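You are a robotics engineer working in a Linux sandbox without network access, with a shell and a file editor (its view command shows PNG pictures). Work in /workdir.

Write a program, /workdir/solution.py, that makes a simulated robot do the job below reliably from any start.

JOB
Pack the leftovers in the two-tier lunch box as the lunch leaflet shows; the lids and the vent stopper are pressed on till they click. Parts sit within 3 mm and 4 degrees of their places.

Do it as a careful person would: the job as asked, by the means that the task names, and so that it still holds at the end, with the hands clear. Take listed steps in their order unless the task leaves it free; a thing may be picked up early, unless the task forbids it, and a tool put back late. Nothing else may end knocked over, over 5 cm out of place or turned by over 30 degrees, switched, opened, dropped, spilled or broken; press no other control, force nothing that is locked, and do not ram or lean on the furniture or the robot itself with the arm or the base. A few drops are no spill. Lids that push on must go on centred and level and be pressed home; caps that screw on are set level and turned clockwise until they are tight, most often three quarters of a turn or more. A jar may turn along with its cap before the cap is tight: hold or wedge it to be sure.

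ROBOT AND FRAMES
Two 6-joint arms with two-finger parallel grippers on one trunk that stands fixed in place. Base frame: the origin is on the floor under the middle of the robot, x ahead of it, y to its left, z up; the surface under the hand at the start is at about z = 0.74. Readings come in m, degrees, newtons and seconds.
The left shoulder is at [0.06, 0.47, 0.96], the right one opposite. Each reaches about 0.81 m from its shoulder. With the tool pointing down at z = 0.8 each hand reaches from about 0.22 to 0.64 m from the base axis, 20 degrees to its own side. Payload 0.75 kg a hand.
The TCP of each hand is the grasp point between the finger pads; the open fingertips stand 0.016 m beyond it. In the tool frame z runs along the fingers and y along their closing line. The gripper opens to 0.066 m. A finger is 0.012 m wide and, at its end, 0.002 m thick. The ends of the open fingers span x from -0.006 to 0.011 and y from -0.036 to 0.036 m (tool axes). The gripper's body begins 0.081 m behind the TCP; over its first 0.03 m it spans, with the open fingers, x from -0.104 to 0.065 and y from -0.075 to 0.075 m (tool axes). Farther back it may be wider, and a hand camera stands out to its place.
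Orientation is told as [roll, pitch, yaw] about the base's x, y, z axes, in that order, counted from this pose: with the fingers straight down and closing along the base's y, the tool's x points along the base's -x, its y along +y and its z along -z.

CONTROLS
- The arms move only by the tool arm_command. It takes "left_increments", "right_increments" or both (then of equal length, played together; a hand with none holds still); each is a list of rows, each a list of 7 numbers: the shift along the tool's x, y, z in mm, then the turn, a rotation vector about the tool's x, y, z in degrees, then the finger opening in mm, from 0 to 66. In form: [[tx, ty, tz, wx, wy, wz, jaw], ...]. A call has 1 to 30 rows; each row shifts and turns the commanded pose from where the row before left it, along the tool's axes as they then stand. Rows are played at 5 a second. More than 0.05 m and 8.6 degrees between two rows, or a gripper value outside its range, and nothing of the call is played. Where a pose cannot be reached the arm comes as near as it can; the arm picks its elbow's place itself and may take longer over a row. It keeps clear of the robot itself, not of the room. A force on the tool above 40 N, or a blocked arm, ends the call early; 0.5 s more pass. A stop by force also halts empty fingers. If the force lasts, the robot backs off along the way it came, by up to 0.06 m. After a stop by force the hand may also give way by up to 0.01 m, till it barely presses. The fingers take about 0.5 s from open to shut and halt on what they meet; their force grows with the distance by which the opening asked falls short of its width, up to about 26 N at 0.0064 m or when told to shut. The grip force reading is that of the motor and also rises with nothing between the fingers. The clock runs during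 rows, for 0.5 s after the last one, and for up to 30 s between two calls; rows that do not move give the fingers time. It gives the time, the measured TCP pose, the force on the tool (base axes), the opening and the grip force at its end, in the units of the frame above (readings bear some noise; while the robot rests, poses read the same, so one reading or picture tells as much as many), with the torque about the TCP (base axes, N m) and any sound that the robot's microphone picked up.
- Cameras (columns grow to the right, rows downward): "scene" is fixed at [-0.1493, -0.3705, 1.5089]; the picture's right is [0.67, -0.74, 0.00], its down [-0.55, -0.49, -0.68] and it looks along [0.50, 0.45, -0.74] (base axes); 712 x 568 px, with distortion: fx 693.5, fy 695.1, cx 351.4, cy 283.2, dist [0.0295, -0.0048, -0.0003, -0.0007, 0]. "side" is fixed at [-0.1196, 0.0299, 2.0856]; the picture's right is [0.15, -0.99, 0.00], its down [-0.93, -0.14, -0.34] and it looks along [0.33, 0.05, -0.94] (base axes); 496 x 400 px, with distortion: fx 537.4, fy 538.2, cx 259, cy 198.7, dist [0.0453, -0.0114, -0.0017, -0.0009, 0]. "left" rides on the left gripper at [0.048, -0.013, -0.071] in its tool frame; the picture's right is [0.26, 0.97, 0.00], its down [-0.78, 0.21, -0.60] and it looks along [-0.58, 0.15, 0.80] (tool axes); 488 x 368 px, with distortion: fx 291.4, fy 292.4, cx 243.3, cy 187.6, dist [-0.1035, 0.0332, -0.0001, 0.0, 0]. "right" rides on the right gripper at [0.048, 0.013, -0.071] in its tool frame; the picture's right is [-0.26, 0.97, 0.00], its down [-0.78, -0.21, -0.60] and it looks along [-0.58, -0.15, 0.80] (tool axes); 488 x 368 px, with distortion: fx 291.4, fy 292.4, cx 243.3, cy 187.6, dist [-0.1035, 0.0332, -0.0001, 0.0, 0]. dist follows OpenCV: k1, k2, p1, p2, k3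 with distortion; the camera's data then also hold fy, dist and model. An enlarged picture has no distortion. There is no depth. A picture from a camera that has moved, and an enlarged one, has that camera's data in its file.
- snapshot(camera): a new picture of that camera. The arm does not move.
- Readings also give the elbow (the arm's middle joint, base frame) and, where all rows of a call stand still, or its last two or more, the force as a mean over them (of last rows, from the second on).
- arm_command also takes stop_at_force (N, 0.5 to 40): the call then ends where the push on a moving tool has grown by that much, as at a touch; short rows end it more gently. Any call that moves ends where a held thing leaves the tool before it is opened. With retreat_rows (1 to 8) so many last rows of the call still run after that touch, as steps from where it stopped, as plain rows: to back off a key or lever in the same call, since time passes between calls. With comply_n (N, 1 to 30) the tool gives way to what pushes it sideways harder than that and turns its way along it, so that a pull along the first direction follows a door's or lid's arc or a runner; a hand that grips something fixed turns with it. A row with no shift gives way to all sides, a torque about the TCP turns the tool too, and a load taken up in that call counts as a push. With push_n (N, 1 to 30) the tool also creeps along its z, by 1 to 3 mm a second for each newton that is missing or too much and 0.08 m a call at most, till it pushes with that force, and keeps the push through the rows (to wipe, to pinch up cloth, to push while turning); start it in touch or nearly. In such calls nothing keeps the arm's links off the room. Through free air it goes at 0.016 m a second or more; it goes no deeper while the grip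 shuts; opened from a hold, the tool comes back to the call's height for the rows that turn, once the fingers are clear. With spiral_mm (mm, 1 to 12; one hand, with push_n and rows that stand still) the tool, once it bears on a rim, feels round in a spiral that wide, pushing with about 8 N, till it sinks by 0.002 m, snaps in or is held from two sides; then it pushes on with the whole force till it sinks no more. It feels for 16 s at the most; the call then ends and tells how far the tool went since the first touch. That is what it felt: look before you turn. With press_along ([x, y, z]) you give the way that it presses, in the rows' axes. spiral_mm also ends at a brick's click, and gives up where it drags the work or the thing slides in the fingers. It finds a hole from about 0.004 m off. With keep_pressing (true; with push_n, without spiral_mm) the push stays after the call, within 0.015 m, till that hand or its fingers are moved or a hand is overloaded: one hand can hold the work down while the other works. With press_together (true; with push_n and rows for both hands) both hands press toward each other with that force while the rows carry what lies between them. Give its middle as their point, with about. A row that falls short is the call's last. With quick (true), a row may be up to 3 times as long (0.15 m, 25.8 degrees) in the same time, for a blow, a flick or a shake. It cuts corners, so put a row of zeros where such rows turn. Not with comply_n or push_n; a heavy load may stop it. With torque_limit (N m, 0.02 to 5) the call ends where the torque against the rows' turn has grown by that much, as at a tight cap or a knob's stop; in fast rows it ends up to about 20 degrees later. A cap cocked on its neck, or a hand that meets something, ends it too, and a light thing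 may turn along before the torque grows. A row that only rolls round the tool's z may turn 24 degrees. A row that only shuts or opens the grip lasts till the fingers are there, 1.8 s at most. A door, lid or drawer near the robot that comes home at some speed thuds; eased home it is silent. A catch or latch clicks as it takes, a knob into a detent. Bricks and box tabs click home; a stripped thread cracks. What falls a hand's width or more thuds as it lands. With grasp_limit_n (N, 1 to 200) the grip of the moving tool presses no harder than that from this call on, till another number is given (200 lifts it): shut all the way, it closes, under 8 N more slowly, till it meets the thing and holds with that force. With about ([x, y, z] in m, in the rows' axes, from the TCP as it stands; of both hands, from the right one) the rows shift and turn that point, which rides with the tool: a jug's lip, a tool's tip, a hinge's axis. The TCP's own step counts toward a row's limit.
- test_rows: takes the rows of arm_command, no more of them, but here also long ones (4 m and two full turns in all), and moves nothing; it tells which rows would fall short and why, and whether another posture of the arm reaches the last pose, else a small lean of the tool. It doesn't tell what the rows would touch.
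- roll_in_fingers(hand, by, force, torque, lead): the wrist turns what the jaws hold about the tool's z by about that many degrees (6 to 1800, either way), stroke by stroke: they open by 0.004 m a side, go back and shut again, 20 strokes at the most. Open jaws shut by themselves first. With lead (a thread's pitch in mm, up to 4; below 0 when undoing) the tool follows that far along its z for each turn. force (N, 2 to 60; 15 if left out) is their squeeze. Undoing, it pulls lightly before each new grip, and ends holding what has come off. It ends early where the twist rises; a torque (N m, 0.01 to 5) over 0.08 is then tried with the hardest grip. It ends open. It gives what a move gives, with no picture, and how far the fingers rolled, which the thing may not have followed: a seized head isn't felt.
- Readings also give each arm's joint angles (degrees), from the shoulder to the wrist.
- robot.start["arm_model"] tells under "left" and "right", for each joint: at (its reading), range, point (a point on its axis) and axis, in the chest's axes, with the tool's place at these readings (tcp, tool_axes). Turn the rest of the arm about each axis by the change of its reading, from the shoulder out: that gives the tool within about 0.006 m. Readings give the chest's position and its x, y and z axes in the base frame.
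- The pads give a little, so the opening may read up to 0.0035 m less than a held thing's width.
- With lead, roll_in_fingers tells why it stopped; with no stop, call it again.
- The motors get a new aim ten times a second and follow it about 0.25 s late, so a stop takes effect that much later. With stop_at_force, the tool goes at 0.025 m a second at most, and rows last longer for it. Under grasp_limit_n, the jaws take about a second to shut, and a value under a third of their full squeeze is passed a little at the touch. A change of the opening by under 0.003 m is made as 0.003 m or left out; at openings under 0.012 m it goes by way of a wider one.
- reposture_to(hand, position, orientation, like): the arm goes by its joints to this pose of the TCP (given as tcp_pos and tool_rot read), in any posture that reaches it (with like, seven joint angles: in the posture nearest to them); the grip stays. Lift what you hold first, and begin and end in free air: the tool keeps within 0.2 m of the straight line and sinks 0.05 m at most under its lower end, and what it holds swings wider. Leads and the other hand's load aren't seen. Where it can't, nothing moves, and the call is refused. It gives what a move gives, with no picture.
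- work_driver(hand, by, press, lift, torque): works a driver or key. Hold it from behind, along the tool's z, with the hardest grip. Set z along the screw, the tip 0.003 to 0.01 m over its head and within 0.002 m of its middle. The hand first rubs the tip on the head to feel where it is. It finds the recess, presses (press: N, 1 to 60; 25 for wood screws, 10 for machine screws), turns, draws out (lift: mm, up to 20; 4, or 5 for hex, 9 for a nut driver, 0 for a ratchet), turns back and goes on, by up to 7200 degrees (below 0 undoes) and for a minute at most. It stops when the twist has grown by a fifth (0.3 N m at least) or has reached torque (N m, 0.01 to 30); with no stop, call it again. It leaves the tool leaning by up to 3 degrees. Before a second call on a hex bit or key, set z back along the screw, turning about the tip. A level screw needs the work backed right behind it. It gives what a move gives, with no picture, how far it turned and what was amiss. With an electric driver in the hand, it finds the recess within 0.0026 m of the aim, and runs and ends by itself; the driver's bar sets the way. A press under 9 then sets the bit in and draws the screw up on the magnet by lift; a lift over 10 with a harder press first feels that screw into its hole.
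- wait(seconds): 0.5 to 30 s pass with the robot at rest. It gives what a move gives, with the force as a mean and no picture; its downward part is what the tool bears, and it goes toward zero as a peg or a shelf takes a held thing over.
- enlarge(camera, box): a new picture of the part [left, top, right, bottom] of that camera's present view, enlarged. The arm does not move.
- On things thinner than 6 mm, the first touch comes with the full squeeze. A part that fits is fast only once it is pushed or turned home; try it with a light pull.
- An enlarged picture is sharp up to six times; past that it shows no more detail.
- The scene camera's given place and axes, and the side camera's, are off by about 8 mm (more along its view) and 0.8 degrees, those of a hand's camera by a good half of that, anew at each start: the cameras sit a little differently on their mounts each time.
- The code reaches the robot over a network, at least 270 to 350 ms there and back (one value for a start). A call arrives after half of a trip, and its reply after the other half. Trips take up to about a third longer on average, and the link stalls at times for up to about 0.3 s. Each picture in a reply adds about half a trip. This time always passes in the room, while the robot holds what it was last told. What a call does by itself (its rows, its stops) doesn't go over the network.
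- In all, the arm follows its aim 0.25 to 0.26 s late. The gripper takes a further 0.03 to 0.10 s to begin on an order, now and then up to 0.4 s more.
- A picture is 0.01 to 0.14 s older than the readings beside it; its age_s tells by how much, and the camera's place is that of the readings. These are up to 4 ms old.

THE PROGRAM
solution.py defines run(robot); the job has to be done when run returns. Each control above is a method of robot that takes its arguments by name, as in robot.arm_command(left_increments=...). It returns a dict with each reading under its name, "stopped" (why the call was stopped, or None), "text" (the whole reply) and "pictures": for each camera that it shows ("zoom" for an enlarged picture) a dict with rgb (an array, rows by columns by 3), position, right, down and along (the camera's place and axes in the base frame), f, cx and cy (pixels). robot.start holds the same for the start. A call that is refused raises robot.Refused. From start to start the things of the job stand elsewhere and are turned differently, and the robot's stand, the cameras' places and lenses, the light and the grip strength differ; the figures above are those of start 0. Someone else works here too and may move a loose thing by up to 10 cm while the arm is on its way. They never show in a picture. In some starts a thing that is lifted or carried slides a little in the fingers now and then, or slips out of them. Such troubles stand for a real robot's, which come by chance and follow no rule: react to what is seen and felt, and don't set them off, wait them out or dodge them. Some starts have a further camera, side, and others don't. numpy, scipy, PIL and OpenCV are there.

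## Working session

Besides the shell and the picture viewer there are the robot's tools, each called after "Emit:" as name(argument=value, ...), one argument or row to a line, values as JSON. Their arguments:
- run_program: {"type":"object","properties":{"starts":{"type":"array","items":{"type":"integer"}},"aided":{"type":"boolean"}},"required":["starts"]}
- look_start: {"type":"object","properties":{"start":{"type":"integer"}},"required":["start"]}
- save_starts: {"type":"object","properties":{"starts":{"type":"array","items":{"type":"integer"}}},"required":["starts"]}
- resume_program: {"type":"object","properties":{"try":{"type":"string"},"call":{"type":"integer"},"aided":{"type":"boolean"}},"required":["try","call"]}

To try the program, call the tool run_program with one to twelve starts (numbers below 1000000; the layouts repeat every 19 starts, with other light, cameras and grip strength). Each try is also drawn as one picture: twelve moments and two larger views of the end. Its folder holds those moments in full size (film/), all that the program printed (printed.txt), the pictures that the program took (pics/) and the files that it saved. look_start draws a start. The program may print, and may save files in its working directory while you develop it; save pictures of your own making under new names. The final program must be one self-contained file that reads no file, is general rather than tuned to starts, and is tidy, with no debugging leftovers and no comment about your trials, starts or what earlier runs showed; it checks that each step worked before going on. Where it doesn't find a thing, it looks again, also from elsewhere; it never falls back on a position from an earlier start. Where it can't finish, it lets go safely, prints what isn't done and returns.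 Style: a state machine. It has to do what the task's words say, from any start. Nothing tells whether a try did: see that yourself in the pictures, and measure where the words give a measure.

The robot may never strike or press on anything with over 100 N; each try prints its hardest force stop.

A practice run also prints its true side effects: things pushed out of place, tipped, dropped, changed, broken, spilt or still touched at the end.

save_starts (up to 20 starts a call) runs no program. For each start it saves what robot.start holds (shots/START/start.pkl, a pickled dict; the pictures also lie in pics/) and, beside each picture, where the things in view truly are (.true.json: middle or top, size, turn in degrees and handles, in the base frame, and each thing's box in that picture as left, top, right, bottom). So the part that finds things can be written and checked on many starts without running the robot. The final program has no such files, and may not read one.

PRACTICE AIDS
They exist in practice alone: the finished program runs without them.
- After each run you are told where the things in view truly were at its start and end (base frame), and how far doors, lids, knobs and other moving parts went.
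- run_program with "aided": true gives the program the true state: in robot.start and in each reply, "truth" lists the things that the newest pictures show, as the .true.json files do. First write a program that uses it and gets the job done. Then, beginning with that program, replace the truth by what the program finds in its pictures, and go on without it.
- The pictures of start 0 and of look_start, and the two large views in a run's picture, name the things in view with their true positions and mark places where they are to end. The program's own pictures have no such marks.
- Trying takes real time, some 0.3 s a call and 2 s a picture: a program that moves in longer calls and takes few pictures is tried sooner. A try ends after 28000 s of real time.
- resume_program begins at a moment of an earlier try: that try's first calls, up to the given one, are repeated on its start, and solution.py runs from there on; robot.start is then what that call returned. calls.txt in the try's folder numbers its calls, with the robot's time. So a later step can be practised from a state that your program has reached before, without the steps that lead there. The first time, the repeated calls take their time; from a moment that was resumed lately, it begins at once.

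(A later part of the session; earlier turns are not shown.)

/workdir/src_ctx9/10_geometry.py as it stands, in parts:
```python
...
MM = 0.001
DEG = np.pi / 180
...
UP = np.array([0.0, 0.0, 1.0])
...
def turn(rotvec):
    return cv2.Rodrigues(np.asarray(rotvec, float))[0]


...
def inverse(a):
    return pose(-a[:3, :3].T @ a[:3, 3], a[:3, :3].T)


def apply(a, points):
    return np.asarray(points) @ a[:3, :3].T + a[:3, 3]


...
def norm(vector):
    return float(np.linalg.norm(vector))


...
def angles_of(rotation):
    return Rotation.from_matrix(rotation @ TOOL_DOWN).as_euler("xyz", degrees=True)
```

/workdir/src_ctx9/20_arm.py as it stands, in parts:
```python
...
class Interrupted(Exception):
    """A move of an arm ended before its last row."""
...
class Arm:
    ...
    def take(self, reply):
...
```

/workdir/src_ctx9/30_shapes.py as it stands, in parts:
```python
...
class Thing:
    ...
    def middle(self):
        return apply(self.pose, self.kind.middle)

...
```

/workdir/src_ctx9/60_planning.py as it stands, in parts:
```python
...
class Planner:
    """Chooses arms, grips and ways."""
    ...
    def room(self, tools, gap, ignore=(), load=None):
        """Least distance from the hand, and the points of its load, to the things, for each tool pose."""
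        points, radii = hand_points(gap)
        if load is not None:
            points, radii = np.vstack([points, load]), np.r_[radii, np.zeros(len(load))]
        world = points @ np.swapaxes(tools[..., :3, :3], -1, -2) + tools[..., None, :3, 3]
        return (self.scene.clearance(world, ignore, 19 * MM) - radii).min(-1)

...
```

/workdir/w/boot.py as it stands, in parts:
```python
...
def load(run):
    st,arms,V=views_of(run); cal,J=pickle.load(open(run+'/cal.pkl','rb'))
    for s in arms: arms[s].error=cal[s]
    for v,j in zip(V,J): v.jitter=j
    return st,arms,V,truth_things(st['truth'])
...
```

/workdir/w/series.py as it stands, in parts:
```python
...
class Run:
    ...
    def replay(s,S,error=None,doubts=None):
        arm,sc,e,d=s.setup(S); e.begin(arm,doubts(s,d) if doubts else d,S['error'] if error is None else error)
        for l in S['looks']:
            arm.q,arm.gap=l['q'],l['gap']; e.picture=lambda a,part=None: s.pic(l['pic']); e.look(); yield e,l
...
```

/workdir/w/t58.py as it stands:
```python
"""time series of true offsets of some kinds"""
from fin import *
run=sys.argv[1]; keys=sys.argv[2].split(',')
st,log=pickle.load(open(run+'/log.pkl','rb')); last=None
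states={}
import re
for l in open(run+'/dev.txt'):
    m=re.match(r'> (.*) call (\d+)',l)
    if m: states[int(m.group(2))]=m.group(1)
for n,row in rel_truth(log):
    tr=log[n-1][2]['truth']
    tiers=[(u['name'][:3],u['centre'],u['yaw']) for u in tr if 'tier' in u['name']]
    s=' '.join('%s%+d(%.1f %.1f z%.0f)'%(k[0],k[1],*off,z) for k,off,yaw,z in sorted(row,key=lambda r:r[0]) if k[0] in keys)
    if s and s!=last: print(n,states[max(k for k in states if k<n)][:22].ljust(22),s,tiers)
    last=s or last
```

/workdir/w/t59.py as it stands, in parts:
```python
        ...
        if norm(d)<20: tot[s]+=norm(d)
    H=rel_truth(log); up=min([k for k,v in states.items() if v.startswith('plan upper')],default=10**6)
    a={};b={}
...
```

```bash
cd /workdir && sed -i "s/if v.startswith('plan upper')/if 'upper' in v/" w/t59.py && python3 w/t59.py runs/023_* runs/021_* | cut -c1-150; grep -nE "RESULT|OFF|AUDIT|JAM|SETBACK|MISSES|EXC|HEARD|STOPPED" runs/023_start8/dev.txt | cut -c1-200 | sed -n 8,70p
```

```text
023_start11 drift [-0.5  -0.05] 
023_start13 drift [ 0.   -0.17] 61 set divid(-2 0) | 531 set upper(-1 1)
023_start14 drift [-0.33 -0.03] 180 rel chick(-1 -2)
023_start15 drift [-0.17  0.01] 65 set divid(0 2)
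023_start17 drift [-0.02  0.06] 62 set divid(-2 1) | 637 set divid(-1 1)
023_start18 drift [-0.06 -0.66] 
023_start3 drift [-0.01 -0.02] 520 gra sauce(2 -1)
023_start5 drift [-0.17 -0.17] 62 set divid(-2 -1) | 215 gra chick(1 -1) | 283 gra chick(2 0) | 331 gra chick(1 -1) | 785 set upper(-1 1)
023_start8 drift [-0. -0.] 500 gra sauce(3 -5)
023_start9 drift [-0.63  1.19] 39 pre divid(-47 -43) | 69 set divid(-1 1) | 1302 set lid(-1 2)
021_start0 drift [-0.02  0.5 ] 
021_start11 drift [-0.53  0.29] 39 pre divid(70 -14) | 1248 gra plum(3 -10)
021_start12 drift [0.5  0.04] 61 set divid(1 2)
021_start13 drift [ 0.17 -0.12] 59 set divid(-2 1)
021_start16 drift [-0.58 -0.14] 
021_start2 drift [0.56 0.3 ] 515 set divid(2 0) | 541 set divid(1 1)
021_start3 drift [ 0.35 -0.19] 
021_start4 drift [ 0.   -0.33] 
021_start9 drift [0. 0.] 
[('set_down divider', 30), ('set_down upper tier', 13), ('grasp plum', 10), ('grasp sauce pot', 8), ('grasp chicken piece', 8), ('press pot lid', 6), 
294:  RESULT rice ball [ 50.5 -29.5   4. ] yaw 0.0 TRUE [ 50.7 -30.4   4. ] yaw 0 tilt 0 corr 1 setb 0
322:  RESULT upper tier [ 0.5 -0.4 48. ] yaw 0.2 TRUE [ 1.   0.1 48. ] yaw 1 tilt 0 corr 0 setb 0
350:  RESULT divider [-0.6  1.  10.1] yaw -0.1 TRUE [-1. -0. 10.] yaw 0 tilt 0 corr 0 setb 0
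362:  SETBACK 1 grasp sauce pot -> search call 506
412:  MISSES sauce pot 0.00 1.00 [414.32 166.67 811.61] [[0.41, 0.166, 0.811], [0.421, -0.112, 0.757]]
417:  RESULT sauce pot [-52.2  31.   10. ] yaw 0.0 TRUE [-51.7  30.3  10. ] yaw 0 tilt 0 corr 0 setb 1
462:  OFF sauce pot [-50.7 -29.1  10. ] yaw 0.0 TRUE [-50.5 -29.7  10. ] yaw 0 tilt 0
481:  OFF sauce pot [-53.1 -30.9  10. ] yaw 0.0 TRUE [-52.5 -30.8  10. ] yaw 0 tilt 0
487:  MISSES sauce pot 0.44 1.00 [352.36 172.95 811.55] [[0.41, 0.166, 0.811], [0.349, 0.17, 0.811]]
488:  SETBACK 1 approach sauce pot -> search call 668
496:  OFF sauce pot [-53.1 -30.9  10. ] yaw 0.0 TRUE [-52.5 -30.8  10. ] yaw 0 tilt 0
502:  MISSES sauce pot 0.38 1.00 [352.42 172.68 811.56] [[0.41, 0.166, 0.811], [0.349, 0.17, 0.811]]
503:  SETBACK 2 approach sauce pot -> search call 679
511:  OFF sauce pot [-53.1 -30.9  10. ] yaw 0.0 TRUE [-52.5 -30.8  10. ] yaw 0 tilt 0
532:  RESULT sauce pot [-50.7 -30.4  10. ] yaw 0.0 TRUE [-50.5 -30.7  10. ] yaw 0 tilt 0 corr 4 setb 2
583:  HEARD 785 snap
588:  RESULT pot lid [-52.8  29.6  29. ] yaw 0.0  corr 0 setb 0
592:  OFF closed pot [-52.5  29.4  10.1] yaw 0.0 TRUE [-52.6  29.3  10. ] yaw 0 tilt 0
621:  RESULT closed pot [-51.6  30.9  10. ] yaw 0.0 TRUE [-51.7  30.3  10. ] yaw 0 tilt 0 corr 1 setb 0
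672:  HEARD 903 snap
677:  RESULT pot lid [-51.4 -31.4  29. ] yaw 0.0  corr 0 setb 0
683:  RESULT closed pot [-52.  -31.6  10.1] yaw 0.0 TRUE [-51.4 -31.7  10. ] yaw 0 tilt 0 corr 0 setb 0
730:  RESULT fluted cup [49.6 31.2 10. ] yaw 0.0 TRUE [49.5 30.6  9.5] yaw 0 tilt 0 corr 0 setb 0
775:  OFF fluted cup [ 49.2 -31.1  10. ] yaw 0.0 TRUE [ 49.7 -31.4   9.5] yaw 0 tilt 0
794:  OFF fluted cup [ 49.1 -31.6  10. ] yaw 0.0 TRUE [ 49.7 -31.4   9.5] yaw 0 tilt 0
815:  RESULT fluted cup [ 49.5 -31.5  10. ] yaw 0.0 TRUE [ 49.7 -31.4   9.5] yaw 0 tilt 0 corr 2 setb 0
860:  RESULT plum [49.9 30.5 14. ] yaw 0.0 TRUE [49.5 29.6 14.1] yaw 0 tilt 0 corr 0 setb 0
886:  RESULT plum [ 51.2 -28.1  14. ] yaw 0.0 TRUE [ 51.6 -28.3  14.1] yaw 0 tilt 0 corr 0 setb 0
887:  AUDIT fluted cup [ 49.4 -31.6   9.9] yaw 0.0 TRUE [ 49.7 -31.4   9.5] yaw 0 tilt 0 plan
905:  OFF fluted cup [ 49.9 -32.8  10. ] yaw 0.0 TRUE [ 50.8 -32.4   9.5] yaw 0 tilt 0
924:  OFF fluted cup [ 48.8 -33.   10. ] yaw 0.0 TRUE [ 48.8 -33.5   9.5] yaw 0 tilt 0
943:  OFF fluted cup [ 49.8 -32.5  10. ] yaw 0.0 TRUE [ 49.8 -32.4   9.5] yaw 0 tilt 0
962:  OFF fluted cup [ 47.7 -33.3  10. ] yaw 0.0 TRUE [ 47.8 -33.5   9.5] yaw 0 tilt 0
981:  OFF fluted cup [ 48.5 -33.   10. ] yaw 0.0 TRUE [ 48.8 -33.5   9.5] yaw 0 tilt 0
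1000:  OFF fluted cup [ 48.9 -33.2  10. ] yaw 0.0 TRUE [ 48.8 -33.5   9.5] yaw 0 tilt 0
1021:  RESULT fluted cup [ 48.3 -33.3  10. ] yaw 0.0 TRUE [ 48.8 -33.5   9.5] yaw 0 tilt 0 corr 7 setb 0
1022:  AUDIT fluted cup [ 48.3 -33.3  10. ] yaw 0.0 TRUE [ 48.8 -33.5   9.5] yaw 0 tilt 0 plan
1040:  OFF fluted cup [ 48.9 -32.5  10. ] yaw 0.0 TRUE [ 49.8 -32.4   9.5] yaw 0 tilt 0
1059:  OFF fluted cup [ 48.9 -32.9  10. ] yaw 0.0 TRUE [ 49.8 -32.4   9.5] yaw 0 tilt 0
1078:  OFF fluted cup [ 48.4 -31.8  10. ] yaw 0.0 TRUE [ 48.7 -31.5   9.5] yaw 0 tilt 0
1097:  OFF fluted cup [ 48.2 -32.1  10. ] yaw 0.0 TRUE [ 48.8 -32.5   9.5] yaw 0 tilt 0
1116:  OFF fluted cup [ 48.1 -32.6  10. ] yaw 0.0 TRUE [ 48.8 -32.5   9.5] yaw 0 tilt 0
1135:  OFF fluted cup [ 48.  -32.8  10. ] yaw 0.0 TRUE [ 48.8 -32.5   9.5] yaw 0 tilt 0
1156:  RESULT fluted cup [ 47.6 -33.4  10. ] yaw 0.0 TRUE [ 47.8 -33.5   9.5] yaw 0 tilt 0 corr 7 setb 0
1188:  HEARD 1540 snap
1197:  RESULT lid [-0.1 -1.6 45. ] yaw 0.3  corr 0 setb 0
1251:  HEARD 1629 snap
1260:  RESULT vent stopper [ 0.1  0.1 29. ] yaw 0.0  corr 0 setb 0
```

```bash
cd /workdir && sed -n '351,364p;860,945p' runs/023_start8/dev.txt | cut -c1-200; python3 w/t58.py runs/023_start8 flu,plu | cut -c1-130 | sed -n '14,60p'
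```

```text
> plan sauce pot call 488 t=972
  leg left last cost 3.1 pick [ 0.   20.   88.15] place [405.23 165.42 828.47] [   0.     20.   -137.39] open 52 cpu 0.5
> preview sauce pot call 488 t=972
  look 490 cal (-0.3 0.1 -1.5|0.3 0.1 -0.1) box (-0.2 0.7 0.0|-0.0 0.0 0.0) upp:127/146 +2
  look 492 cal (0.0 0.6 -0.3|0.1 0.1 -0.1) box (0.1 -0.1 -0.0|-0.0 0.0 -0.1) upp:123/123 +1
> approach sauce pot call 492 t=978
  look 495 cal (1.5 -0.1 0.5|-0.1 -0.3 0.1) box (-0.0 0.5 0.0|-0.0 0.0 -0.0) sau:35/35 upp:118/118 +2
  look 497 cal (1.9 0.2 1.3|-0.3 -0.1 0.2) box (-0.6 0.8 -0.0|0.0 0.0 -0.1) sau:58/58 upp:45/51 +1
> grasp sauce pot call 497 t=986
  settle 499 (0.5 -0.2 0.3|-0.1 0.0 -0.0) F [ 5.  -4.4 -0.4]
  settle 504 (4.2 -2.6 15.1|-1.0 -1.2 -0.2) F [ 6.6 -6.4 13.1]
  SETBACK 1 grasp sauce pot -> search call 506
  gap 66.0 None
> search sauce pot call 506 t=1003
  RESULT plum [49.9 30.5 14. ] yaw 0.0 TRUE [49.5 29.6 14.1] yaw 0 tilt 0 corr 0 setb 0
> plan plum call 1139 t=2067
  leg right last cost 2.6 pick [ -0.   -20.    25.56] place [347.09  68.26 843.02] [  0.   -20.    87.31] open 45 cpu 0.4
> preview plum call 1139 t=2067
  look 1142 cal (1.8 1.1 -1.5|0.1 -0.4 -0.2) box (-0.3 -0.4 0.0|0.0 0.0 -0.2) upp:144/144 +7
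  look 1144 cal (1.9 0.4 -0.9|0.0 -0.4 -0.1) box (-0.2 -0.8 0.0|0.0 0.0 -0.2) upp:169/183 +7
> approach plum call 1144 t=2078
  look 1146 cal (-0.1 -0.2 -0.4|-0.0 0.1 -0.0) box (0.0 0.0 0.0|0.0 0.0 0.0) plu:26/31 +0
  look 1148 cal (0.0 -0.1 -0.6|0.0 -0.0 -0.0) box (0.0 0.0 0.0|0.0 0.0 0.0) plu:47/51 +0
> grasp plum call 1148 t=2084
  settle 1151 (0.2 -0.5 -0.7|-0.0 -0.1 0.1) F [ 4.3  1.2 -0.4]
  settle 1152 (-0.2 -0.1 -0.4|0.1 0.1 -0.0) F [-2.  -1.3 -0.7]
  gap 29.1 (0.1 0.0 -0.1|0.0 0.0 0.0)
> carry plum call 1154 t=2093
  load q0.91 seen0.68 (0.2 0.0 0.4|-0.0 -0.0 0.0) gap 29.1
  look 1156 cal (1.9 0.7 -0.9|0.0 -0.4 -0.1) box (0.2 -0.1 0.0|0.0 0.0 0.2) upp:96/97 +5
  load q0.91 seen0.68 (0.2 0.0 0.2|0.0 -0.0 0.0) gap 29.1
  look 1158 cal (1.9 0.2 -0.9|0.0 -0.3 -0.2) box (-0.3 -0.3 0.0|0.0 -0.0 -0.0) upp:123/125 div:14/31 +5
> set_down plum call 1158 t=2103
  settle 1166 (-0.2 -0.1 -0.3|-0.2 0.0 0.1) F [-2.2 -5.4 -0.7]
> release plum call 1166 t=2118
> check plum call 1169 t=2122
  look 1172 cal (-0.3 -0.9 -0.8|0.1 -0.0 -0.2) box (-0.3 0.1 0.0|-0.0 0.0 0.1) upp:124/137 plu:20/24 +7
  look 1173 cal (-0.4 -0.7 -0.1|0.1 -0.1 -0.2) box (-0.2 0.3 -0.0|-0.0 -0.0 0.0) upp:173/177 plu:44/44 +6
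  others plu [ 51.2 -28.1  14. ] [ 51.6 -28.3  14.1] ;
> tick_off plum call 1173 t=2131
  RESULT plum [ 51.2 -28.1  14. ] yaw 0.0 TRUE [ 51.6 -28.3  14.1] yaw 0 tilt 0 corr 0 setb 0
  AUDIT fluted cup [ 49.4 -31.6   9.9] yaw 0.0 TRUE [ 49.7 -31.4   9.5] yaw 0 tilt 0 plan
> plan fluted cup call 1173 t=2131
  leg left last cost 1.4 pick [-0.   10.   26.06] place [349.9   71.2  828.62] [-0.   10.   27.17] open 63 cpu 0.8
> approach fluted cup call 1173 t=2132
  look 1175 cal (-0.1 -0.7 -0.4|-0.1 0.0 0.0) box (0.1 -0.2 0.0|0.0 0.0 -0.0) upp:146/148 flu:53/53 +7
  look 1177 cal (0.2 -0.8 -0.3|-0.2 -0.1 0.2) box (0.5 -1.0 0.0|0.0 0.0 0.1) upp:136/137 flu:86/92 +5
> grasp fluted cup call 1177 t=2140
  settle 1180 (-0.3 0.1 0.5|-0.1 0.1 -0.2) F [-2.6  3.5 -1.6]
  settle 1182 (0.1 0.3 -0.6|0.0 -0.0 0.1) F [ 1.2 -1.1 -1. ]
  gap 46.2 (-0.4 0.0 -0.3|0.0 0.0 0.0)
> set_down fluted cup call 1184 t=2150
  settle 1186 (0.4 0.4 0.4|-0.0 -0.2 0.1) F [-0.8  1.5 -1.6]
  settle 1187 (-0.2 -0.5 -0.4|0.1 0.2 0.0) F [ 2.8 -3.8 -0.5]
  lower 1188 entry 4 (0.5 -0.0 1.9|0.1 -0.1 -0.1) F [-2.   2.5 -1.1]
> release fluted cup call 1188 t=2157
> check fluted cup call 1191 t=2161
  look 1193 cal (-0.1 -1.1 -0.8|-0.0 -0.1 -0.1) box (-0.2 0.2 0.0|-0.0 0.0 0.0) upp:119/135 flu:32/33 +7
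  look 1194 cal (-0.0 -0.9 -0.1|0.0 -0.1 -0.1) box (0.1 0.4 -0.0|-0.0 -0.0 0.0) upp:174/180 flu:69/69 +6
  OFF fluted cup [ 49.9 -32.8  10. ] yaw 0.0 TRUE [ 50.8 -32.4   9.5] yaw 0 tilt 0
  others flu [ 49.9 -32.8  10. ] [ 50.8 -32.4   9.5] ;
> plan fluted cup call 1194 t=2167
  leg left last cost 1.8 pick [-0.    0.   -3.67] place [349.64  67.78 829.47] [-0.   0.  -2.7] open 55 cpu 0.8
> approach fluted cup call 1194 t=2168
  look 1196 cal (-0.2 -0.9 -0.6|-0.1 0.0 -0.0) box (0.1 0.4 0.0|0.0 0.0 -0.1) upp:164/164 flu:52/52 +7
  look 1198 cal (0.1 -0.9 -0.5|-0.2 -0.1 0.1) box (0.4 -0.3 0.0|-0.0 0.0 -0.0) upp:154/160 flu:74/86 +5
> grasp fluted cup call 1198 t=2177
  settle 1200 (0.1 -0.4 -0.1|-0.0 -0.1 -0.0) F [ 2.8 -2.   0.2]
  settle 1202 (0.4 -0.3 0.6|0.1 0.1 -0.1) F [ 2.2 -1.  -1.7]
  gap 46.5 (0.5 0.0 0.6|0.0 0.0 0.0)
> set_down fluted cup call 1204 t=2186
  settle 1207 (0.3 -0.4 0.1|0.0 -0.0 -0.0) F [ 2.6 -3.6 -0.5]
  settle 1208 (-0.4 -0.2 0.3|-0.1 0.1 -0.1) F [-3.3  2.9 -0.5]
  lower 1209 entry 4 (-0.2 0.4 0.7|0.2 0.1 -0.1) F [-0.1 -1.2 -0.3]
> release fluted cup call 1209 t=2195
> check fluted cup call 1212 t=2199
  look 1214 cal (0.2 -1.0 -0.7|-0.0 -0.1 -0.0) box (-0.2 0.0 0.0|-0.0 0.0 0.2) upp:122/136 flu:32/33 +7
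  look 1215 cal (0.2 -0.9 -0.2|-0.0 -0.2 0.0) box (0.1 0.2 0.0|-0.0 0.0 0.1) upp:177/178 flu:69/69 +6
  OFF fluted cup [ 48.8 -33.   10. ] yaw 0.0 TRUE [ 48.8 -33.5   9.5] yaw 0 tilt 0
  others flu [ 48.8 -33.   10. ] [ 48.8 -33.5   9.5] ;
> plan fluted cup call 1215 t=2205
  leg left last cost 1.6 pick [-0.    0.   -2.62] place [350.2   67.67 829.47] [-0.   0.  -2.6] open 55 cpu 0.9
> approach fluted cup call 1215 t=2206
  look 1217 cal (-0.1 -0.7 -0.5|-0.1 -0.0 0.0) box (-0.1 0.6 0.0|-0.0 0.0 -0.1) upp:165/165 flu:53/53 +7
  look 1219 cal (0.4 -1.0 -0.4|-0.3 -0.1 0.1) box (0.3 -0.3 0.0|-0.0 0.0 -0.1) upp:146/153 flu:72/90 +5
> grasp fluted cup call 1219 t=2214
  settle 1221 (-0.6 -0.1 -1.3|0.0 0.1 0.1) F [-0.9  1.1 -2.1]
  settle 1223 (-0.5 0.0 -0.3|0.1 0.0 -0.2) F [-2.   1.5 -1.3]
  gap 46.5 (-0.3 0.0 -0.2|0.0 0.0 0.0)
> set_down fluted cup call 1225 t=2223
  settle 1227 (0.4 0.1 -0.1|0.0 -0.1 -0.1) F [ 1.2 -1.  -1.7]
  settle 1229 (0.4 0.3 -0.3|0.1 -0.1 -0.3) F [ 2.2 -1.4 -0.9]
  lower 1230 entry 4 (-0.6 -0.4 0.4|0.1 0.1 0.2) F [-1.6  2.6 -1.4]
> release fluted cup call 1230 t=2233
> check fluted cup call 1233 t=2236
  look 1235 cal (0.4 -1.0 -0.8|-0.0 -0.1 -0.0) box (-0.4 0.2 0.0|-0.0 0.0 0.1) upp:121/137 flu:33/33 +7
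  look 1236 cal (0.4 -0.8 -0.2|-0.0 -0.2 0.0) box (-0.1 0.3 -0.0|-0.0 -0.0 0.1) upp:176/181 flu:68/68 +6
  OFF fluted cup [ 49.8 -32.5  10. ] yaw 0.0 TRUE [ 49.8 -32.4   9.5] yaw 0 tilt 0
  others
> plan fluted cup call 1236 t=2243
1045 set_down fluted cup    flu-1(-1.2 -1.4 z15) flu+1(-1.5 -0.4 z10) [('low', [0.377, 0.115, 0.767], -93.0), ('upp', [0.377, 0.11
1046 set_down fluted cup    flu-1(-0.2 -1.4 z15) flu+1(-1.5 -0.4 z10) [('low', [0.377, 0.115, 0.767], -93.0), ('upp', [0.377, 0.11
1047 set_down fluted cup    flu-1(-1.3 -0.4 z14) flu+1(-1.5 -0.4 z10) [('low', [0.377, 0.115, 0.767], -93.0), ('upp', [0.377, 0.11
1048 set_down fluted cup    flu-1(-0.2 -1.4 z13) flu+1(-1.5 -0.4 z10) [('low', [0.377, 0.115, 0.767], -93.0), ('upp', [0.377, 0.11
1049 set_down fluted cup    flu-1(-1.2 -1.4 z10) flu+1(-1.5 -0.4 z10) [('low', [0.377, 0.115, 0.767], -93.0), ('upp', [0.377, 0.11
1050 release fluted cup     flu-1(-1.3 -0.4 z10) flu+1(-1.5 -0.4 z10) [('low', [0.377, 0.115, 0.767], -93.0), ('upp', [0.377, 0.11
1063 grasp fluted cup       flu-1(-3.2 -1.5 z10) flu+1(-1.5 -0.4 z10) [('low', [0.377, 0.115, 0.767], -93.0), ('upp', [0.377, 0.11
1064 grasp fluted cup       flu-1(-3.2 -1.5 z14) flu+1(-1.5 -0.4 z10) [('low', [0.377, 0.115, 0.767], -93.0), ('upp', [0.377, 0.11
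1065 set_down fluted cup    flu-1(-1.3 -0.4 z15) flu+1(-1.5 -0.4 z10) [('low', [0.377, 0.115, 0.767], -93.0), ('upp', [0.377, 0.11
1066 set_down fluted cup    flu-1(-0.2 -1.4 z15) flu+1(-1.5 -0.4 z10) [('low', [0.377, 0.115, 0.767], -93.0), ('upp', [0.377, 0.11
1067 set_down fluted cup    flu-1(-0.3 -0.4 z14) flu+1(-1.5 -0.4 z10) [('low', [0.377, 0.115, 0.767], -93.0), ('upp', [0.377, 0.11
1068 set_down fluted cup    flu-1(-0.3 -0.4 z12) flu+1(-1.5 -0.4 z10) [('low', [0.377, 0.115, 0.767], -93.0), ('upp', [0.377, 0.11
1070 set_down fluted cup    flu-1(-1.3 -0.4 z13) flu+1(-1.5 -0.4 z10) [('low', [0.377, 0.115, 0.767], -93.0), ('upp', [0.377, 0.11
1071 set_down fluted cup    flu-1(-1.3 -0.4 z12) flu+1(-1.5 -0.4 z10) [('low', [0.377, 0.115, 0.767], -93.0), ('upp', [0.377, 0.11
1072 set_down fluted cup    flu-1(-1.3 -0.4 z11) flu+1(-1.5 -0.4 z10) [('low', [0.377, 0.115, 0.767], -93.0), ('upp', [0.377, 0.11
1073 release fluted cup     flu-1(-1.3 -0.4 z10) flu+1(-1.5 -0.4 z10) [('low', [0.377, 0.115, 0.767], -93.0), ('upp', [0.377, 0.11
1126 set_down plum          flu-1(-1.3 -0.4 z10) flu+1(-1.5 -0.4 z10) plu+1(-2.5 -0.4 z27) [('low', [0.377, 0.115, 0.767], -93.0),
1127 set_down plum          flu-1(-1.3 -0.4 z10) flu+1(-1.5 -0.4 z10) plu+1(-1.5 -0.4 z27) [('low', [0.377, 0.115, 0.767], -93.0),
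1130 set_down plum          flu-1(-1.3 -0.4 z10) flu+1(-1.5 -0.4 z10) plu+1(-0.6 0.7 z29) [('low', [0.377, 0.115, 0.767], -93.0), 
1131 set_down plum          flu-1(-1.3 -0.4 z10) flu+1(-1.5 -0.4 z10) plu+1(-1.5 -0.4 z25) [('low', [0.377, 0.115, 0.767], -93.0),
1132 set_down plum          flu-1(-1.3 -0.4 z10) flu+1(-1.5 -0.4 z10) plu+1(-0.6 0.7 z25) [('low', [0.377, 0.115, 0.767], -93.0), 
1133 set_down plum          flu-1(-1.3 -0.4 z10) flu+1(-1.5 -0.4 z10) plu+1(-1.5 -0.4 z28) [('low', [0.377, 0.115, 0.767], -93.0),
1134 release plum           flu-1(-1.3 -0.4 z10) flu+1(-1.5 -0.4 z10) plu+1(-1.5 -1.4 z14) [('low', [0.377, 0.115, 0.767], -93.0),
1159 set_down plum          flu-1(-1.3 -0.4 z10) flu+1(-1.5 -0.4 z10) plu-1(-0.3 -0.4 z24) plu+1(-1.5 -1.4 z14) [('low', [0.377, 0
1162 set_down plum          flu-1(-1.3 -0.4 z10) flu+1(-1.5 -0.4 z10) plu-1(-1.3 -0.4 z29) plu+1(-1.5 -1.4 z14) [('low', [0.377, 0
1163 set_down plum          flu-1(-1.3 -0.4 z10) flu+1(-1.5 -0.4 z10) plu-1(-0.3 0.6 z28) plu+1(-1.5 -1.4 z14) [('low', [0.377, 0.
1165 set_down plum          flu-1(-1.3 -0.4 z10) flu+1(-1.5 -0.4 z10) plu-1(1.8 -1.3 z23) plu+1(-1.5 -1.4 z14) [('low', [0.377, 0.
1166 set_down plum          flu-1(-1.3 -0.4 z10) flu+1(-1.5 -0.4 z10) plu-1(-0.3 -0.4 z25) plu+1(-1.5 -1.4 z14) [('low', [0.377, 0
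1167 release plum           flu-1(-1.3 -0.4 z10) flu+1(-1.5 -0.4 z10) plu-1(0.6 2.7 z14) plu+1(-1.5 -1.4 z14) [('low', [0.377, 0.1
1183 grasp fluted cup       flu-1(-1.2 -1.4 z11) flu+1(-1.5 -0.4 z10) plu-1(-0.4 1.6 z14) plu+1(-1.5 -1.4 z14) [('low', [0.377, 0.
1184 grasp fluted cup       flu-1(-0.3 -0.4 z13) flu+1(-1.5 -0.4 z10) plu-1(0.6 2.7 z17) plu+1(-1.5 -1.4 z14) [('low', [0.377, 0.1
1185 set_down fluted cup    flu-1(-0.3 -0.4 z13) flu+1(-1.5 -0.4 z10) plu-1(1.6 2.7 z17) plu+1(-1.5 -1.4 z14) [('low', [0.377, 0.1
1186 set_down fluted cup    flu-1(-1.2 -1.4 z15) flu+1(-1.5 -0.4 z10) plu-1(0.6 1.7 z19) plu+1(-1.5 -1.4 z14) [('low', [0.377, 0.1
1187 set_down fluted cup    flu-1(-0.2 -2.4 z13) flu+1(-1.5 -0.4 z10) plu-1(0.7 0.7 z17) plu+1(-1.5 -1.4 z14) [('low', [0.377, 0.1
1188 set_down fluted cup    flu-1(-1.2 -1.4 z12) flu+1(-1.5 -0.4 z10) plu-1(0.7 0.7 z16) plu+1(-1.5 -1.4 z14) [('low', [0.377, 0.1
1189 release fluted cup     flu-1(-0.2 -1.4 z10) flu+1(-1.5 -0.4 z10) plu-1(0.7 0.7 z14) plu+1(-1.5 -1.4 z14) [('low', [0.377, 0.1
1203 grasp fluted cup       flu-1(-1.2 -1.4 z10) flu+1(-1.5 -0.4 z10) plu-1(-0.4 1.6 z14) plu+1(-1.5 -1.4 z14) [('low', [0.377, 0.
1204 grasp fluted cup       flu-1(-1.2 -1.4 z15) flu+1(-1.5 -0.4 z10) plu-1(0.6 1.7 z19) plu+1(-1.5 -1.4 z14) [('low', [0.377, 0.1
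1205 set_down fluted cup    flu-1(-2.2 -1.5 z15) flu+1(-1.5 -0.4 z10) plu-1(-0.4 1.6 z18) plu+1(-1.5 -1.4 z14) [('low', [0.377, 0.
1206 set_down fluted cup    flu-1(-2.2 -2.5 z14) flu+1(-1.5 -0.4 z10) plu-1(-0.3 0.6 z17) plu+1(-1.5 -1.4 z14) [('low', [0.377, 0.
1207 set_down fluted cup    flu-1(-1.2 -1.4 z14) flu+1(-1.5 -0.4 z10) plu-1(0.6 1.7 z18) plu+1(-1.5 -1.4 z14) [('low', [0.377, 0.1
1208 set_down fluted cup    flu-1(-1.2 -2.4 z14) flu+1(-1.5 -0.4 z10) plu-1(0.7 0.7 z17) plu+1(-1.5 -1.4 z14) [('low', [0.377, 0.1
1209 set_down fluted cup    flu-1(-2.2 -1.5 z11) flu+1(-1.5 -0.4 z10) plu-1(-0.3 0.6 z15) plu+1(-1.5 -1.4 z14) [('low', [0.377, 0.
1210 release fluted cup     flu-1(-2.2 -2.5 z10) flu+1(-1.5 -0.4 z10) plu-1(-0.3 0.6 z14) plu+1(-1.5 -1.4 z14) [('low', [0.377, 0.
1224 grasp fluted cup       flu-1(-2.2 -1.5 z10) flu+1(-1.5 -0.4 z10) plu-1(-1.4 1.6 z14) plu+1(-1.5 -1.4 z14) [('low', [0.377, 0.
1225 grasp fluted cup       flu-1(-3.2 -2.5 z13) flu+1(-1.5 -0.4 z10) plu-1(-1.3 0.6 z17) plu+1(-1.5 -1.4 z14) [('low', [0.377, 0.
1226 set_down fluted cup    flu-1(-3.2 -1.5 z14) flu+1(-1.5 -0.4 z10) plu-1(-1.4 1.6 z17) plu+1(-1.5 -1.4 z14) [('low', [0.377, 0.
```

```bash
cd /workdir
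cat > w/t60.py <<'E'
from series import *
r=Run('runs/023_start8'); S=[s for s in r.series if s['n']==492][0]
for e,l in r.replay(S): pass
arm,sc=e.arm,e.scene
for n in (499,500,504):
    arm.take(r.log[n-1][2]); T=arm.tool; print(n,T[:3,3],angles_of(T[:3,:3]),arm.gap,arm.force)
    rim=np.array([(x,y,54) for x in np.linspace(-98,98,99) for y in (-65,65)]+[(x,y,54) for x in (-98,98) for y in np.linspace(-65,65,66)])*MM
    loc=apply(inverse(T)@r.box.pose,rim)/MM
    near=loc[(np.abs(loc[:,1])<85)&(loc[:,0]>-125)&(loc[:,0]<80)]
    print(np.round(near[::4]))
    print('room',Planner(sc,[]).room(T,arm.gap,[r.thing]))
E
python3 w/t60.py
```

```text
499 [ 0.42 -0.03  0.8 ] [ 0.   20.05 88.39] 0.0519 [ 5.  -4.4 -0.4]
[[-124.  -14.  -95.]
 [-116.  -14.  -92.]
 [-109.  -14.  -90.]
 [-101.  -13.  -87.]
 [ -94.  -13.  -84.]
 [ -86.  -13.  -82.]
 [ -79.  -13.  -79.]
 [ -71.  -13.  -76.]
 [ -64.  -13.  -73.]
 [ -56.  -13.  -71.]
 [ -49.  -13.  -68.]
 [ -41.  -12.  -65.]
 [ -34.  -12.  -62.]
 [ -31.   82.  -61.]
 [ -31.   74.  -61.]
 [ -31.   66.  -61.]
 [ -31.   58.  -61.]
 [ -31.   50.  -61.]
 [ -31.   42.  -61.]
 [ -31.   34.  -61.]
 [ -31.   26.  -61.]
 [ -30.   18.  -61.]
 [ -30.   10.  -61.]
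 [ -30.    2.  -61.]
 [ -30.   -6.  -61.]]
room 0.004372020486279354
500 [ 0.43 -0.04  0.79] [-0.83 20.75 88.66] 0.0519 [-0.3  2.6  7.5]
[[-125.  -11. -104.]
 [-118.  -11. -101.]
 [-110.  -11.  -98.]
 [-103.  -11.  -95.]
 [ -95.  -11.  -93.]
 [ -88.  -10.  -90.]
 [ -80.  -10.  -87.]
 [ -73.  -10.  -84.]
 [ -65.  -10.  -81.]
 [ -58.  -10.  -78.]
 [ -50.   -9.  -76.]
 [ -43.   -9.  -73.]
 [ -35.   -9.  -70.]
 [ -37.   79.  -72.]
 [ -37.   71.  -72.]
 [ -37.   63.  -72.]
 [ -36.   55.  -71.]
 [ -36.   47.  -71.]
 [ -36.   39.  -71.]
 [ -36.   31.  -71.]
 [ -36.   23.  -71.]
 [ -36.   15.  -71.]
 [ -36.    7.  -70.]
 [ -35.   -1.  -70.]
 [ -35.   -9.  -70.]]
room 0.003498244524450699
504 [ 0.43 -0.04  0.79] [-1.34 20.99 87.74] 0.0519 [ 6.6 -6.4 13.1]
[[-124.  -11. -104.]
 [-116.  -10. -101.]
 [-109.  -10.  -98.]
 [-101.  -10.  -95.]
 [ -94.  -10.  -92.]
 [ -87.  -10.  -90.]
 [ -79.  -10.  -87.]
 [ -72.  -10.  -84.]
 [ -64.  -10.  -81.]
 [ -57.  -10.  -78.]
 [ -49.  -10.  -75.]
 [ -42.   -9.  -72.]
 [ -37.   85.  -73.]
 [ -36.   77.  -72.]
 [ -36.   69.  -72.]
 [ -36.   61.  -72.]
 [ -36.   53.  -72.]
 [ -36.   45.  -72.]
 [ -36.   37.  -71.]
 [ -36.   29.  -71.]
 [ -36.   21.  -71.]
 [ -36.   13.  -71.]
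 [ -36.    5.  -71.]
 [ -36.   -3.  -70.]]
room 0.0033077018623176614
```

```bash
cd /workdir && cat > w/t61.py <<'E'
"""plum: held position before release and landing, relative to its cup, in the closing frame"""
from series import *
import re
for run in sys.argv[1:]:
    if not os.path.exists(run+'/log.pkl'): continue
    st,log=pickle.load(open(run+'/log.pkl','rb')); L=open(run+'/dev.txt').read().split('\n'); leg=None
    for l in L:
        if l.startswith('  leg'): leg=l
        m=re.match(r'> release plum call (\d+)',l)
        if m and 'last' in leg:
            n=int(m.group(1)); side=leg.split()[1]; ang=np.array(re.findall(r'\[(.*?)\]',leg)[2].split(),float)
            R=turn(UP*ang[2]*DEG)[:2,:2]; out=[]
            place=np.array(re.findall(r'\[(.*?)\]',leg)[1].split(),float)*MM
            for k in (n,n+1,n+2,n+6):
                tr=log[k-1][2].get('truth') or []
                P=[u for u in tr if u['name']=='small plum']; C=[u for u in tr if u['name']=='fluted cup']
                if not P or not C: out.append('?'); continue
                p=min(P,key=lambda u:norm(np.array(u['centre'])[:2]-place[:2])); c=min(C,key=lambda u:norm(np.array(u['centre'])[:2]-place[:2]))
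                d=(np.array(p['centre'])-c['centre'])*1e3
                out.append('(%4.1f %4.1f z%4.1f t%s)'%(*(d[:2]@R),d[2],p['tilt']))
            print(run[5:].ljust(12),side[0],ang,*out,'gap',log[n-1][2][side+'_finger_gap'],log[n][2][side+'_finger_gap'])
E
python3 w/t61.py runs/023_*; python3 - <<'E'
import json,glob
f=sorted(glob.glob('/workdir/shots/*/pics/*right*.true.json'))[:1]
for g in f:
    d=json.load(open(g)); 
    for t in (d if isinstance(d,list) else d.get('things',d)):
        if 'plum' in t['name'] or 'cup' in t['name']: print(t)
E
```

```text
023_start11  r [  0.   -28.    53.25] ( 0.6 -0.8 z20.0 t0) (-1.2  1.6 z 8.0 t0) (-1.2  1.6 z 8.0 t0) (-1.2  1.6 z 8.0 t0) gap 0.0297 0.0348
023_start11  r [  0.  -20.   83.3] ( 0.0  0.0 z20.0 t0) ( 0.1 -1.0 z 8.0 t0) ( 0.1 -1.0 z 8.0 t0) ( 0.1 -1.0 z 8.0 t0) gap 0.0297 0.0346
023_start13  l [  0.   -0.  -46.7] (-2.1  0.6 z22.0 t1) (-2.8 -0.1 z 8.0 t0) (-2.8 -0.1 z 8.0 t0) (-2.8 -0.1 z 8.0 t0) gap 0.0292 0.034
023_start13  r [  0.   -20.    88.68] (-0.0  1.0 z19.0 t0) (-0.0  1.0 z 8.0 t0) (-0.0  1.0 z 8.0 t0) (-0.0  1.0 z 8.0 t0) gap 0.0292 0.0343
023_start14  r [  0.   -20.    53.07] (-1.4  0.2 z20.0 t0) (-2.2 -0.4 z 8.0 t0) (-2.2 -0.4 z 8.0 t0) (-2.2 -0.4 z 8.0 t0) gap 0.0297 0.0347
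023_start14  r [ -0.     0.   127.93] ( 0.2 -1.4 z21.0 t0) ( 0.8 -0.6 z 8.0 t0) ( 0.8 -0.6 z 8.0 t0) ( 0.8 -0.6 z 8.0 t0) gap 0.0295 0.0346
023_start15  r [  0.     0.   139.81] (-0.6  0.8 z21.0 t6) (-0.5  2.2 z 8.0 t0) (-0.5  2.2 z 8.0 t0) (-0.5  2.2 z 8.0 t0) gap 0.0287 0.0348
023_start15  r [ 0.    0.   64.81] (-1.3  0.5 z20.0 t0) (-1.3  0.5 z 8.0 t0) (-1.3  0.5 z 8.0 t0) (-1.3  0.5 z 8.0 t0) gap 0.0296 0.0346
023_start18  r [ -0.   -10.    50.04] (-1.4  0.1 z20.0 t0) (-1.4  0.1 z 8.0 t0) (-1.4  0.1 z 8.0 t0) (-1.4  0.1 z 8.0 t0) gap 0.029 0.035
023_start18  r [ -0.   -20.    65.02] ( 0.4 -0.9 z20.0 t0) ( 0.4 -0.9 z 8.0 t0) ( 0.4 -0.9 z 8.0 t0) ( 0.4 -0.9 z 8.0 t0) gap 0.0292 0.0343
023_start3   l [ -0.     0.   -15.28] ( 0.0  0.0 z22.0 t0) (-1.2  0.7 z 8.0 t0) (-1.2  0.7 z 8.0 t0) (-1.2  0.7 z 8.0 t0) gap 0.0297 0.0348
023_start3   l [ -0.     0.   -45.28] (-0.7 -0.7 z22.0 t0) ( 1.4 -1.4 z 8.0 t0) ( 1.4 -1.4 z 8.0 t0) ( 1.4 -1.4 z 8.0 t0) gap 0.0297 0.0348
023_start8   l [ -0.    -0.   -17.52] ( 0.0  0.0 z22.0 t0) (-1.0 -0.3 z 8.0 t0) (-1.0 -0.3 z 8.0 t0) (-1.0 -0.3 z 8.0 t0) gap 0.0291 0.0342
023_start8   r [  0.   -20.    87.31] (-1.0 -0.0 z19.0 t0) (-1.9 -3.1 z 8.0 t0) (-1.9 -3.1 z 8.0 t0) (-1.9 -3.1 z 8.0 t0) gap 0.0291 0.0351
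023_start9   r [ -0.   -20.    63.15] ( 1.3 -0.4 z19.0 t0) ( 1.3 -0.4 z 8.0 t0) ( 1.3 -0.4 z 8.0 t0) ( 1.3 -0.4 z 8.0 t0) gap 0.0299 0.0347
023_start9   l [  0.     0.   -41.98] ( 1.4 -0.1 z20.0 t1) ( 1.3 -1.5 z 8.0 t0) ( 1.3 -1.5 z 8.0 t0) ( 1.3 -1.5 z 8.0 t0) gap 0.0293 0.0344
{'name': 'fluted cup', 'centre': [0.463, -0.04, 0.755], 'size': [0.049, 0.047, 0.023], 'yaw': -90.0, 'tilt': 0, 'foot_top_z': [0.744, 0.767], 'box': [369, 64, 416, 81]}
{'name': 'small plum', 'centre': [0.446, -0.179, 0.759], 'size': [0.031, 0.031, 0.03], 'yaw': 1.0, 'tilt': 0, 'foot_top_z': [0.744, 0.774], 'box': [244, 92, 273, 121]}
{'name': 'fluted cup', 'centre': [0.565, -0.13, 0.751], 'size': [0.049, 0.047, 0.023], 'yaw': -6.0, 'tilt': 0, 'foot_top_z': [0.74, 0.763], 'box': [299, 165, 339, 203]}
{'name': 'small plum', 'centre': [0.463, -0.246, 0.759], 'size': [0.031, 0.031, 0.03], 'yaw': -90.0, 'tilt': 0, 'foot_top_z': [0.744, 0.774], 'box': [191, 123, 219, 151]}
```

```bash
cd /workdir
for s in 3 11 13 14 15 18; do echo == $s; grep -nE "OFF|AUDIT|JAM|SETBACK|MISSES|EXC|STOPPED" runs/023_start$s/dev.txt | cut -c1-170; done
```

```text
== 3
104:  OFF chicken piece [-52.6 -30.2   4. ] yaw 1.9 TRUE [-52.5 -30.9   4. ] yaw 1 tilt 0
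179:  OFF spinach clump [-51.3 -28.   26. ] yaw 0.0 TRUE [-51.5 -29.9  26. ] yaw 0 tilt 0
370:  SETBACK 1 grasp sauce pot -> search call 526
420:  MISSES sauce pot 0.00 1.00 [435.69 193.48 811.44] [[0.435, 0.191, 0.811], [0.434, -0.106, 0.757]]
470:  OFF sauce pot [-52.5 -32.2  10. ] yaw 0.0 TRUE [-53. -32.  10.] yaw 0 tilt 0
476:  MISSES sauce pot 0.42 1.00 [373.96 194.58 811.44] [[0.435, 0.191, 0.811], [0.372, 0.193, 0.811]]
477:  SETBACK 1 approach sauce pot -> search call 674
485:  OFF sauce pot [-52.5 -32.3  10. ] yaw 0.0 TRUE [-53. -32.  10.] yaw 0 tilt 0
== 11
57:  OFF chicken piece [-51.   28.7   4. ] yaw 2.3 TRUE [-50.3  28.9   4. ] yaw 2 tilt 0
84:  MISSES chicken piece 0.00 1.00 [ 323.42 -213.59  755.02] [[0.507, 0.132, 0.755], [0.351, -0.124, 0.755]]
85:  SETBACK 1 approach chicken piece -> search call 138
134:  OFF chicken piece [-52.4 -29.1   4. ] yaw 2.4 TRUE [-51.2 -29.5   4. ] yaw 2 tilt 0
425:  OFF sauce pot [-51.4  29.1  10. ] yaw 0.0 TRUE [-51.3  28.8  10. ] yaw 0 tilt 0
499:  MISSES sauce pot 0.42 1.00 [442.06 132.19 811.42] [[0.508, 0.131, 0.811], [0.445, 0.138, 0.811]]
564:  OFF closed pot [-51.2  29.1  10. ] yaw 0.0 TRUE [-51.3  28.8  10. ] yaw 0 tilt 0
747:  OFF fluted cup [ 52.5 -30.1  10. ] yaw 0.0 TRUE [ 53.4 -29.6   9.5] yaw 0 tilt 0
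== 13
151:  OFF spinach clump [-48.5  30.3  26. ] yaw 0.0 TRUE [-48.5  30.2  26. ] yaw 0 tilt 0
206:  OFF spinach clump [-50.3 -32.1  26. ] yaw 0.0 TRUE [-50.5 -31.9  26. ] yaw 0 tilt 0
403:  MISSES sauce pot 0.00 1.00 [394.73 177.6  811.72] [[0.389, 0.184, 0.811], [0.384, -0.106, 0.757]]
453:  OFF sauce pot [-51.3 -32.7  10. ] yaw 0.0 TRUE [-51.4 -32.9  10. ] yaw 0 tilt 0
472:  OFF sauce pot [-52.7 -32.3  10. ] yaw 0.0 TRUE [-52.4 -32.9  10. ] yaw 0 tilt 0
491:  OFF sauce pot [-53.2 -31.   10. ] yaw 0.0 TRUE [-53.5 -31.9  10. ] yaw 0 tilt 0
497:  MISSES sauce pot 0.45 1.00 [331.96 182.21 811.63] [[0.389, 0.184, 0.811], [0.328, 0.186, 0.811]]
498:  SETBACK 1 approach sauce pot -> search call 735
506:  OFF sauce pot [-53.2 -31.   10. ] yaw 0.0 TRUE [-53.5 -31.9  10. ] yaw 0 tilt 0
879:  JAM 1291 entry 5 (-1.1 0.8 12.7|-0.4 -0.1 -0.1) F [-0.4 -1.2  2.2]
== 14
216:  OFF rice ball [ 51.4 -29.1   4. ] yaw 0.0 TRUE [ 50.9 -30.7   4. ] yaw 0 tilt 0
432:  OFF closed pot [-52.1 -33.1  10. ] yaw 0.0 TRUE [-53.3 -32.8  10. ] yaw 0 tilt 0
470:  MISSES fluted cup 0.00 1.00 [ 465.14 -150.88  755.3 ] [[0.384, -0.168, 0.755], [0.567, -0.289, 0.751]]
471:  SETBACK 1 approach fluted cup -> search call 637
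501:  OFF fluted cup [51.6 32.7 10. ] yaw 0.0 TRUE [51.4 32.6  9.5] yaw 0 tilt 0
577:  AUDIT fluted cup [51.9 30.8 10. ] yaw 0.0 TRUE [51.5 30.6  9.5] yaw 0 tilt 0 plan
595:  OFF fluted cup [52.6 32.  10. ] yaw 0.0 TRUE [53.3 32.8  9.5] yaw 0 tilt 0
614:  OFF fluted cup [51.2 31.5 10. ] yaw 0.0 TRUE [51.5 30.6  9.5] yaw 0 tilt 0
== 15
76:  OFF chicken piece [-48.1  30.7   4. ] yaw 0.3 TRUE [-47.5  31.3   4. ] yaw -1 tilt 0
111:  SETBACK 1 dropped chicken piece -> search call 186
141:  OFF chicken piece [-47.5 -30.9   4. ] yaw -0.5 TRUE [-47.8 -29.9   4. ] yaw -2 tilt 0
272:  OFF rice ball [ 52.7 -29.9   4. ] yaw 0.0 TRUE [ 51.6 -29.6   4. ] yaw 0 tilt 0
291:  OFF rice ball [ 52.4 -29.8   4. ] yaw 0.0 TRUE [ 51.6 -29.6   4. ] yaw 0 tilt 0
394:  MISSES sauce pot 0.00 1.00 [346.7   90.63 811.56] [[0.347, 0.091, 0.811], [0.384, -0.206, 0.757]]
397:  OFF sauce pot [-49.8  29.   10. ] yaw 0.0 TRUE [-49.6  29.4  10. ] yaw 0 tilt 0
416:  MISSES sauce pot 0.00 1.00 [346.63  92.37 811.57] [[0.348, 0.094, 0.811], [0.384, -0.206, 0.757]]
447:  OFF sauce pot [-49.2 -31.   10. ] yaw 0.0 TRUE [-48.9 -30.9  10. ] yaw 0 tilt 0
606:  OFF fluted cup [ 52.8 -31.3  10. ] yaw 0.0 TRUE [ 53.4 -31.8   9.5] yaw 0 tilt 0
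625:  OFF fluted cup [ 53.  -31.7  10. ] yaw 0.0 TRUE [ 53.4 -31.8   9.5] yaw 0 tilt 0
== 18
104:  OFF chicken piece [-50.3  28.6   4. ] yaw 0.6 TRUE [-49.6  29.4   4. ] yaw -1 tilt 0
179:  OFF spinach clump [-49.   30.6  26. ] yaw 0.0 TRUE [-48.5  31.3  26. ] yaw 0 tilt 0
416:  OFF closed pot [-52.5 -33.8  10. ] yaw 0.0 TRUE [-52.1 -33.6  10. ] yaw 0 tilt 0
```

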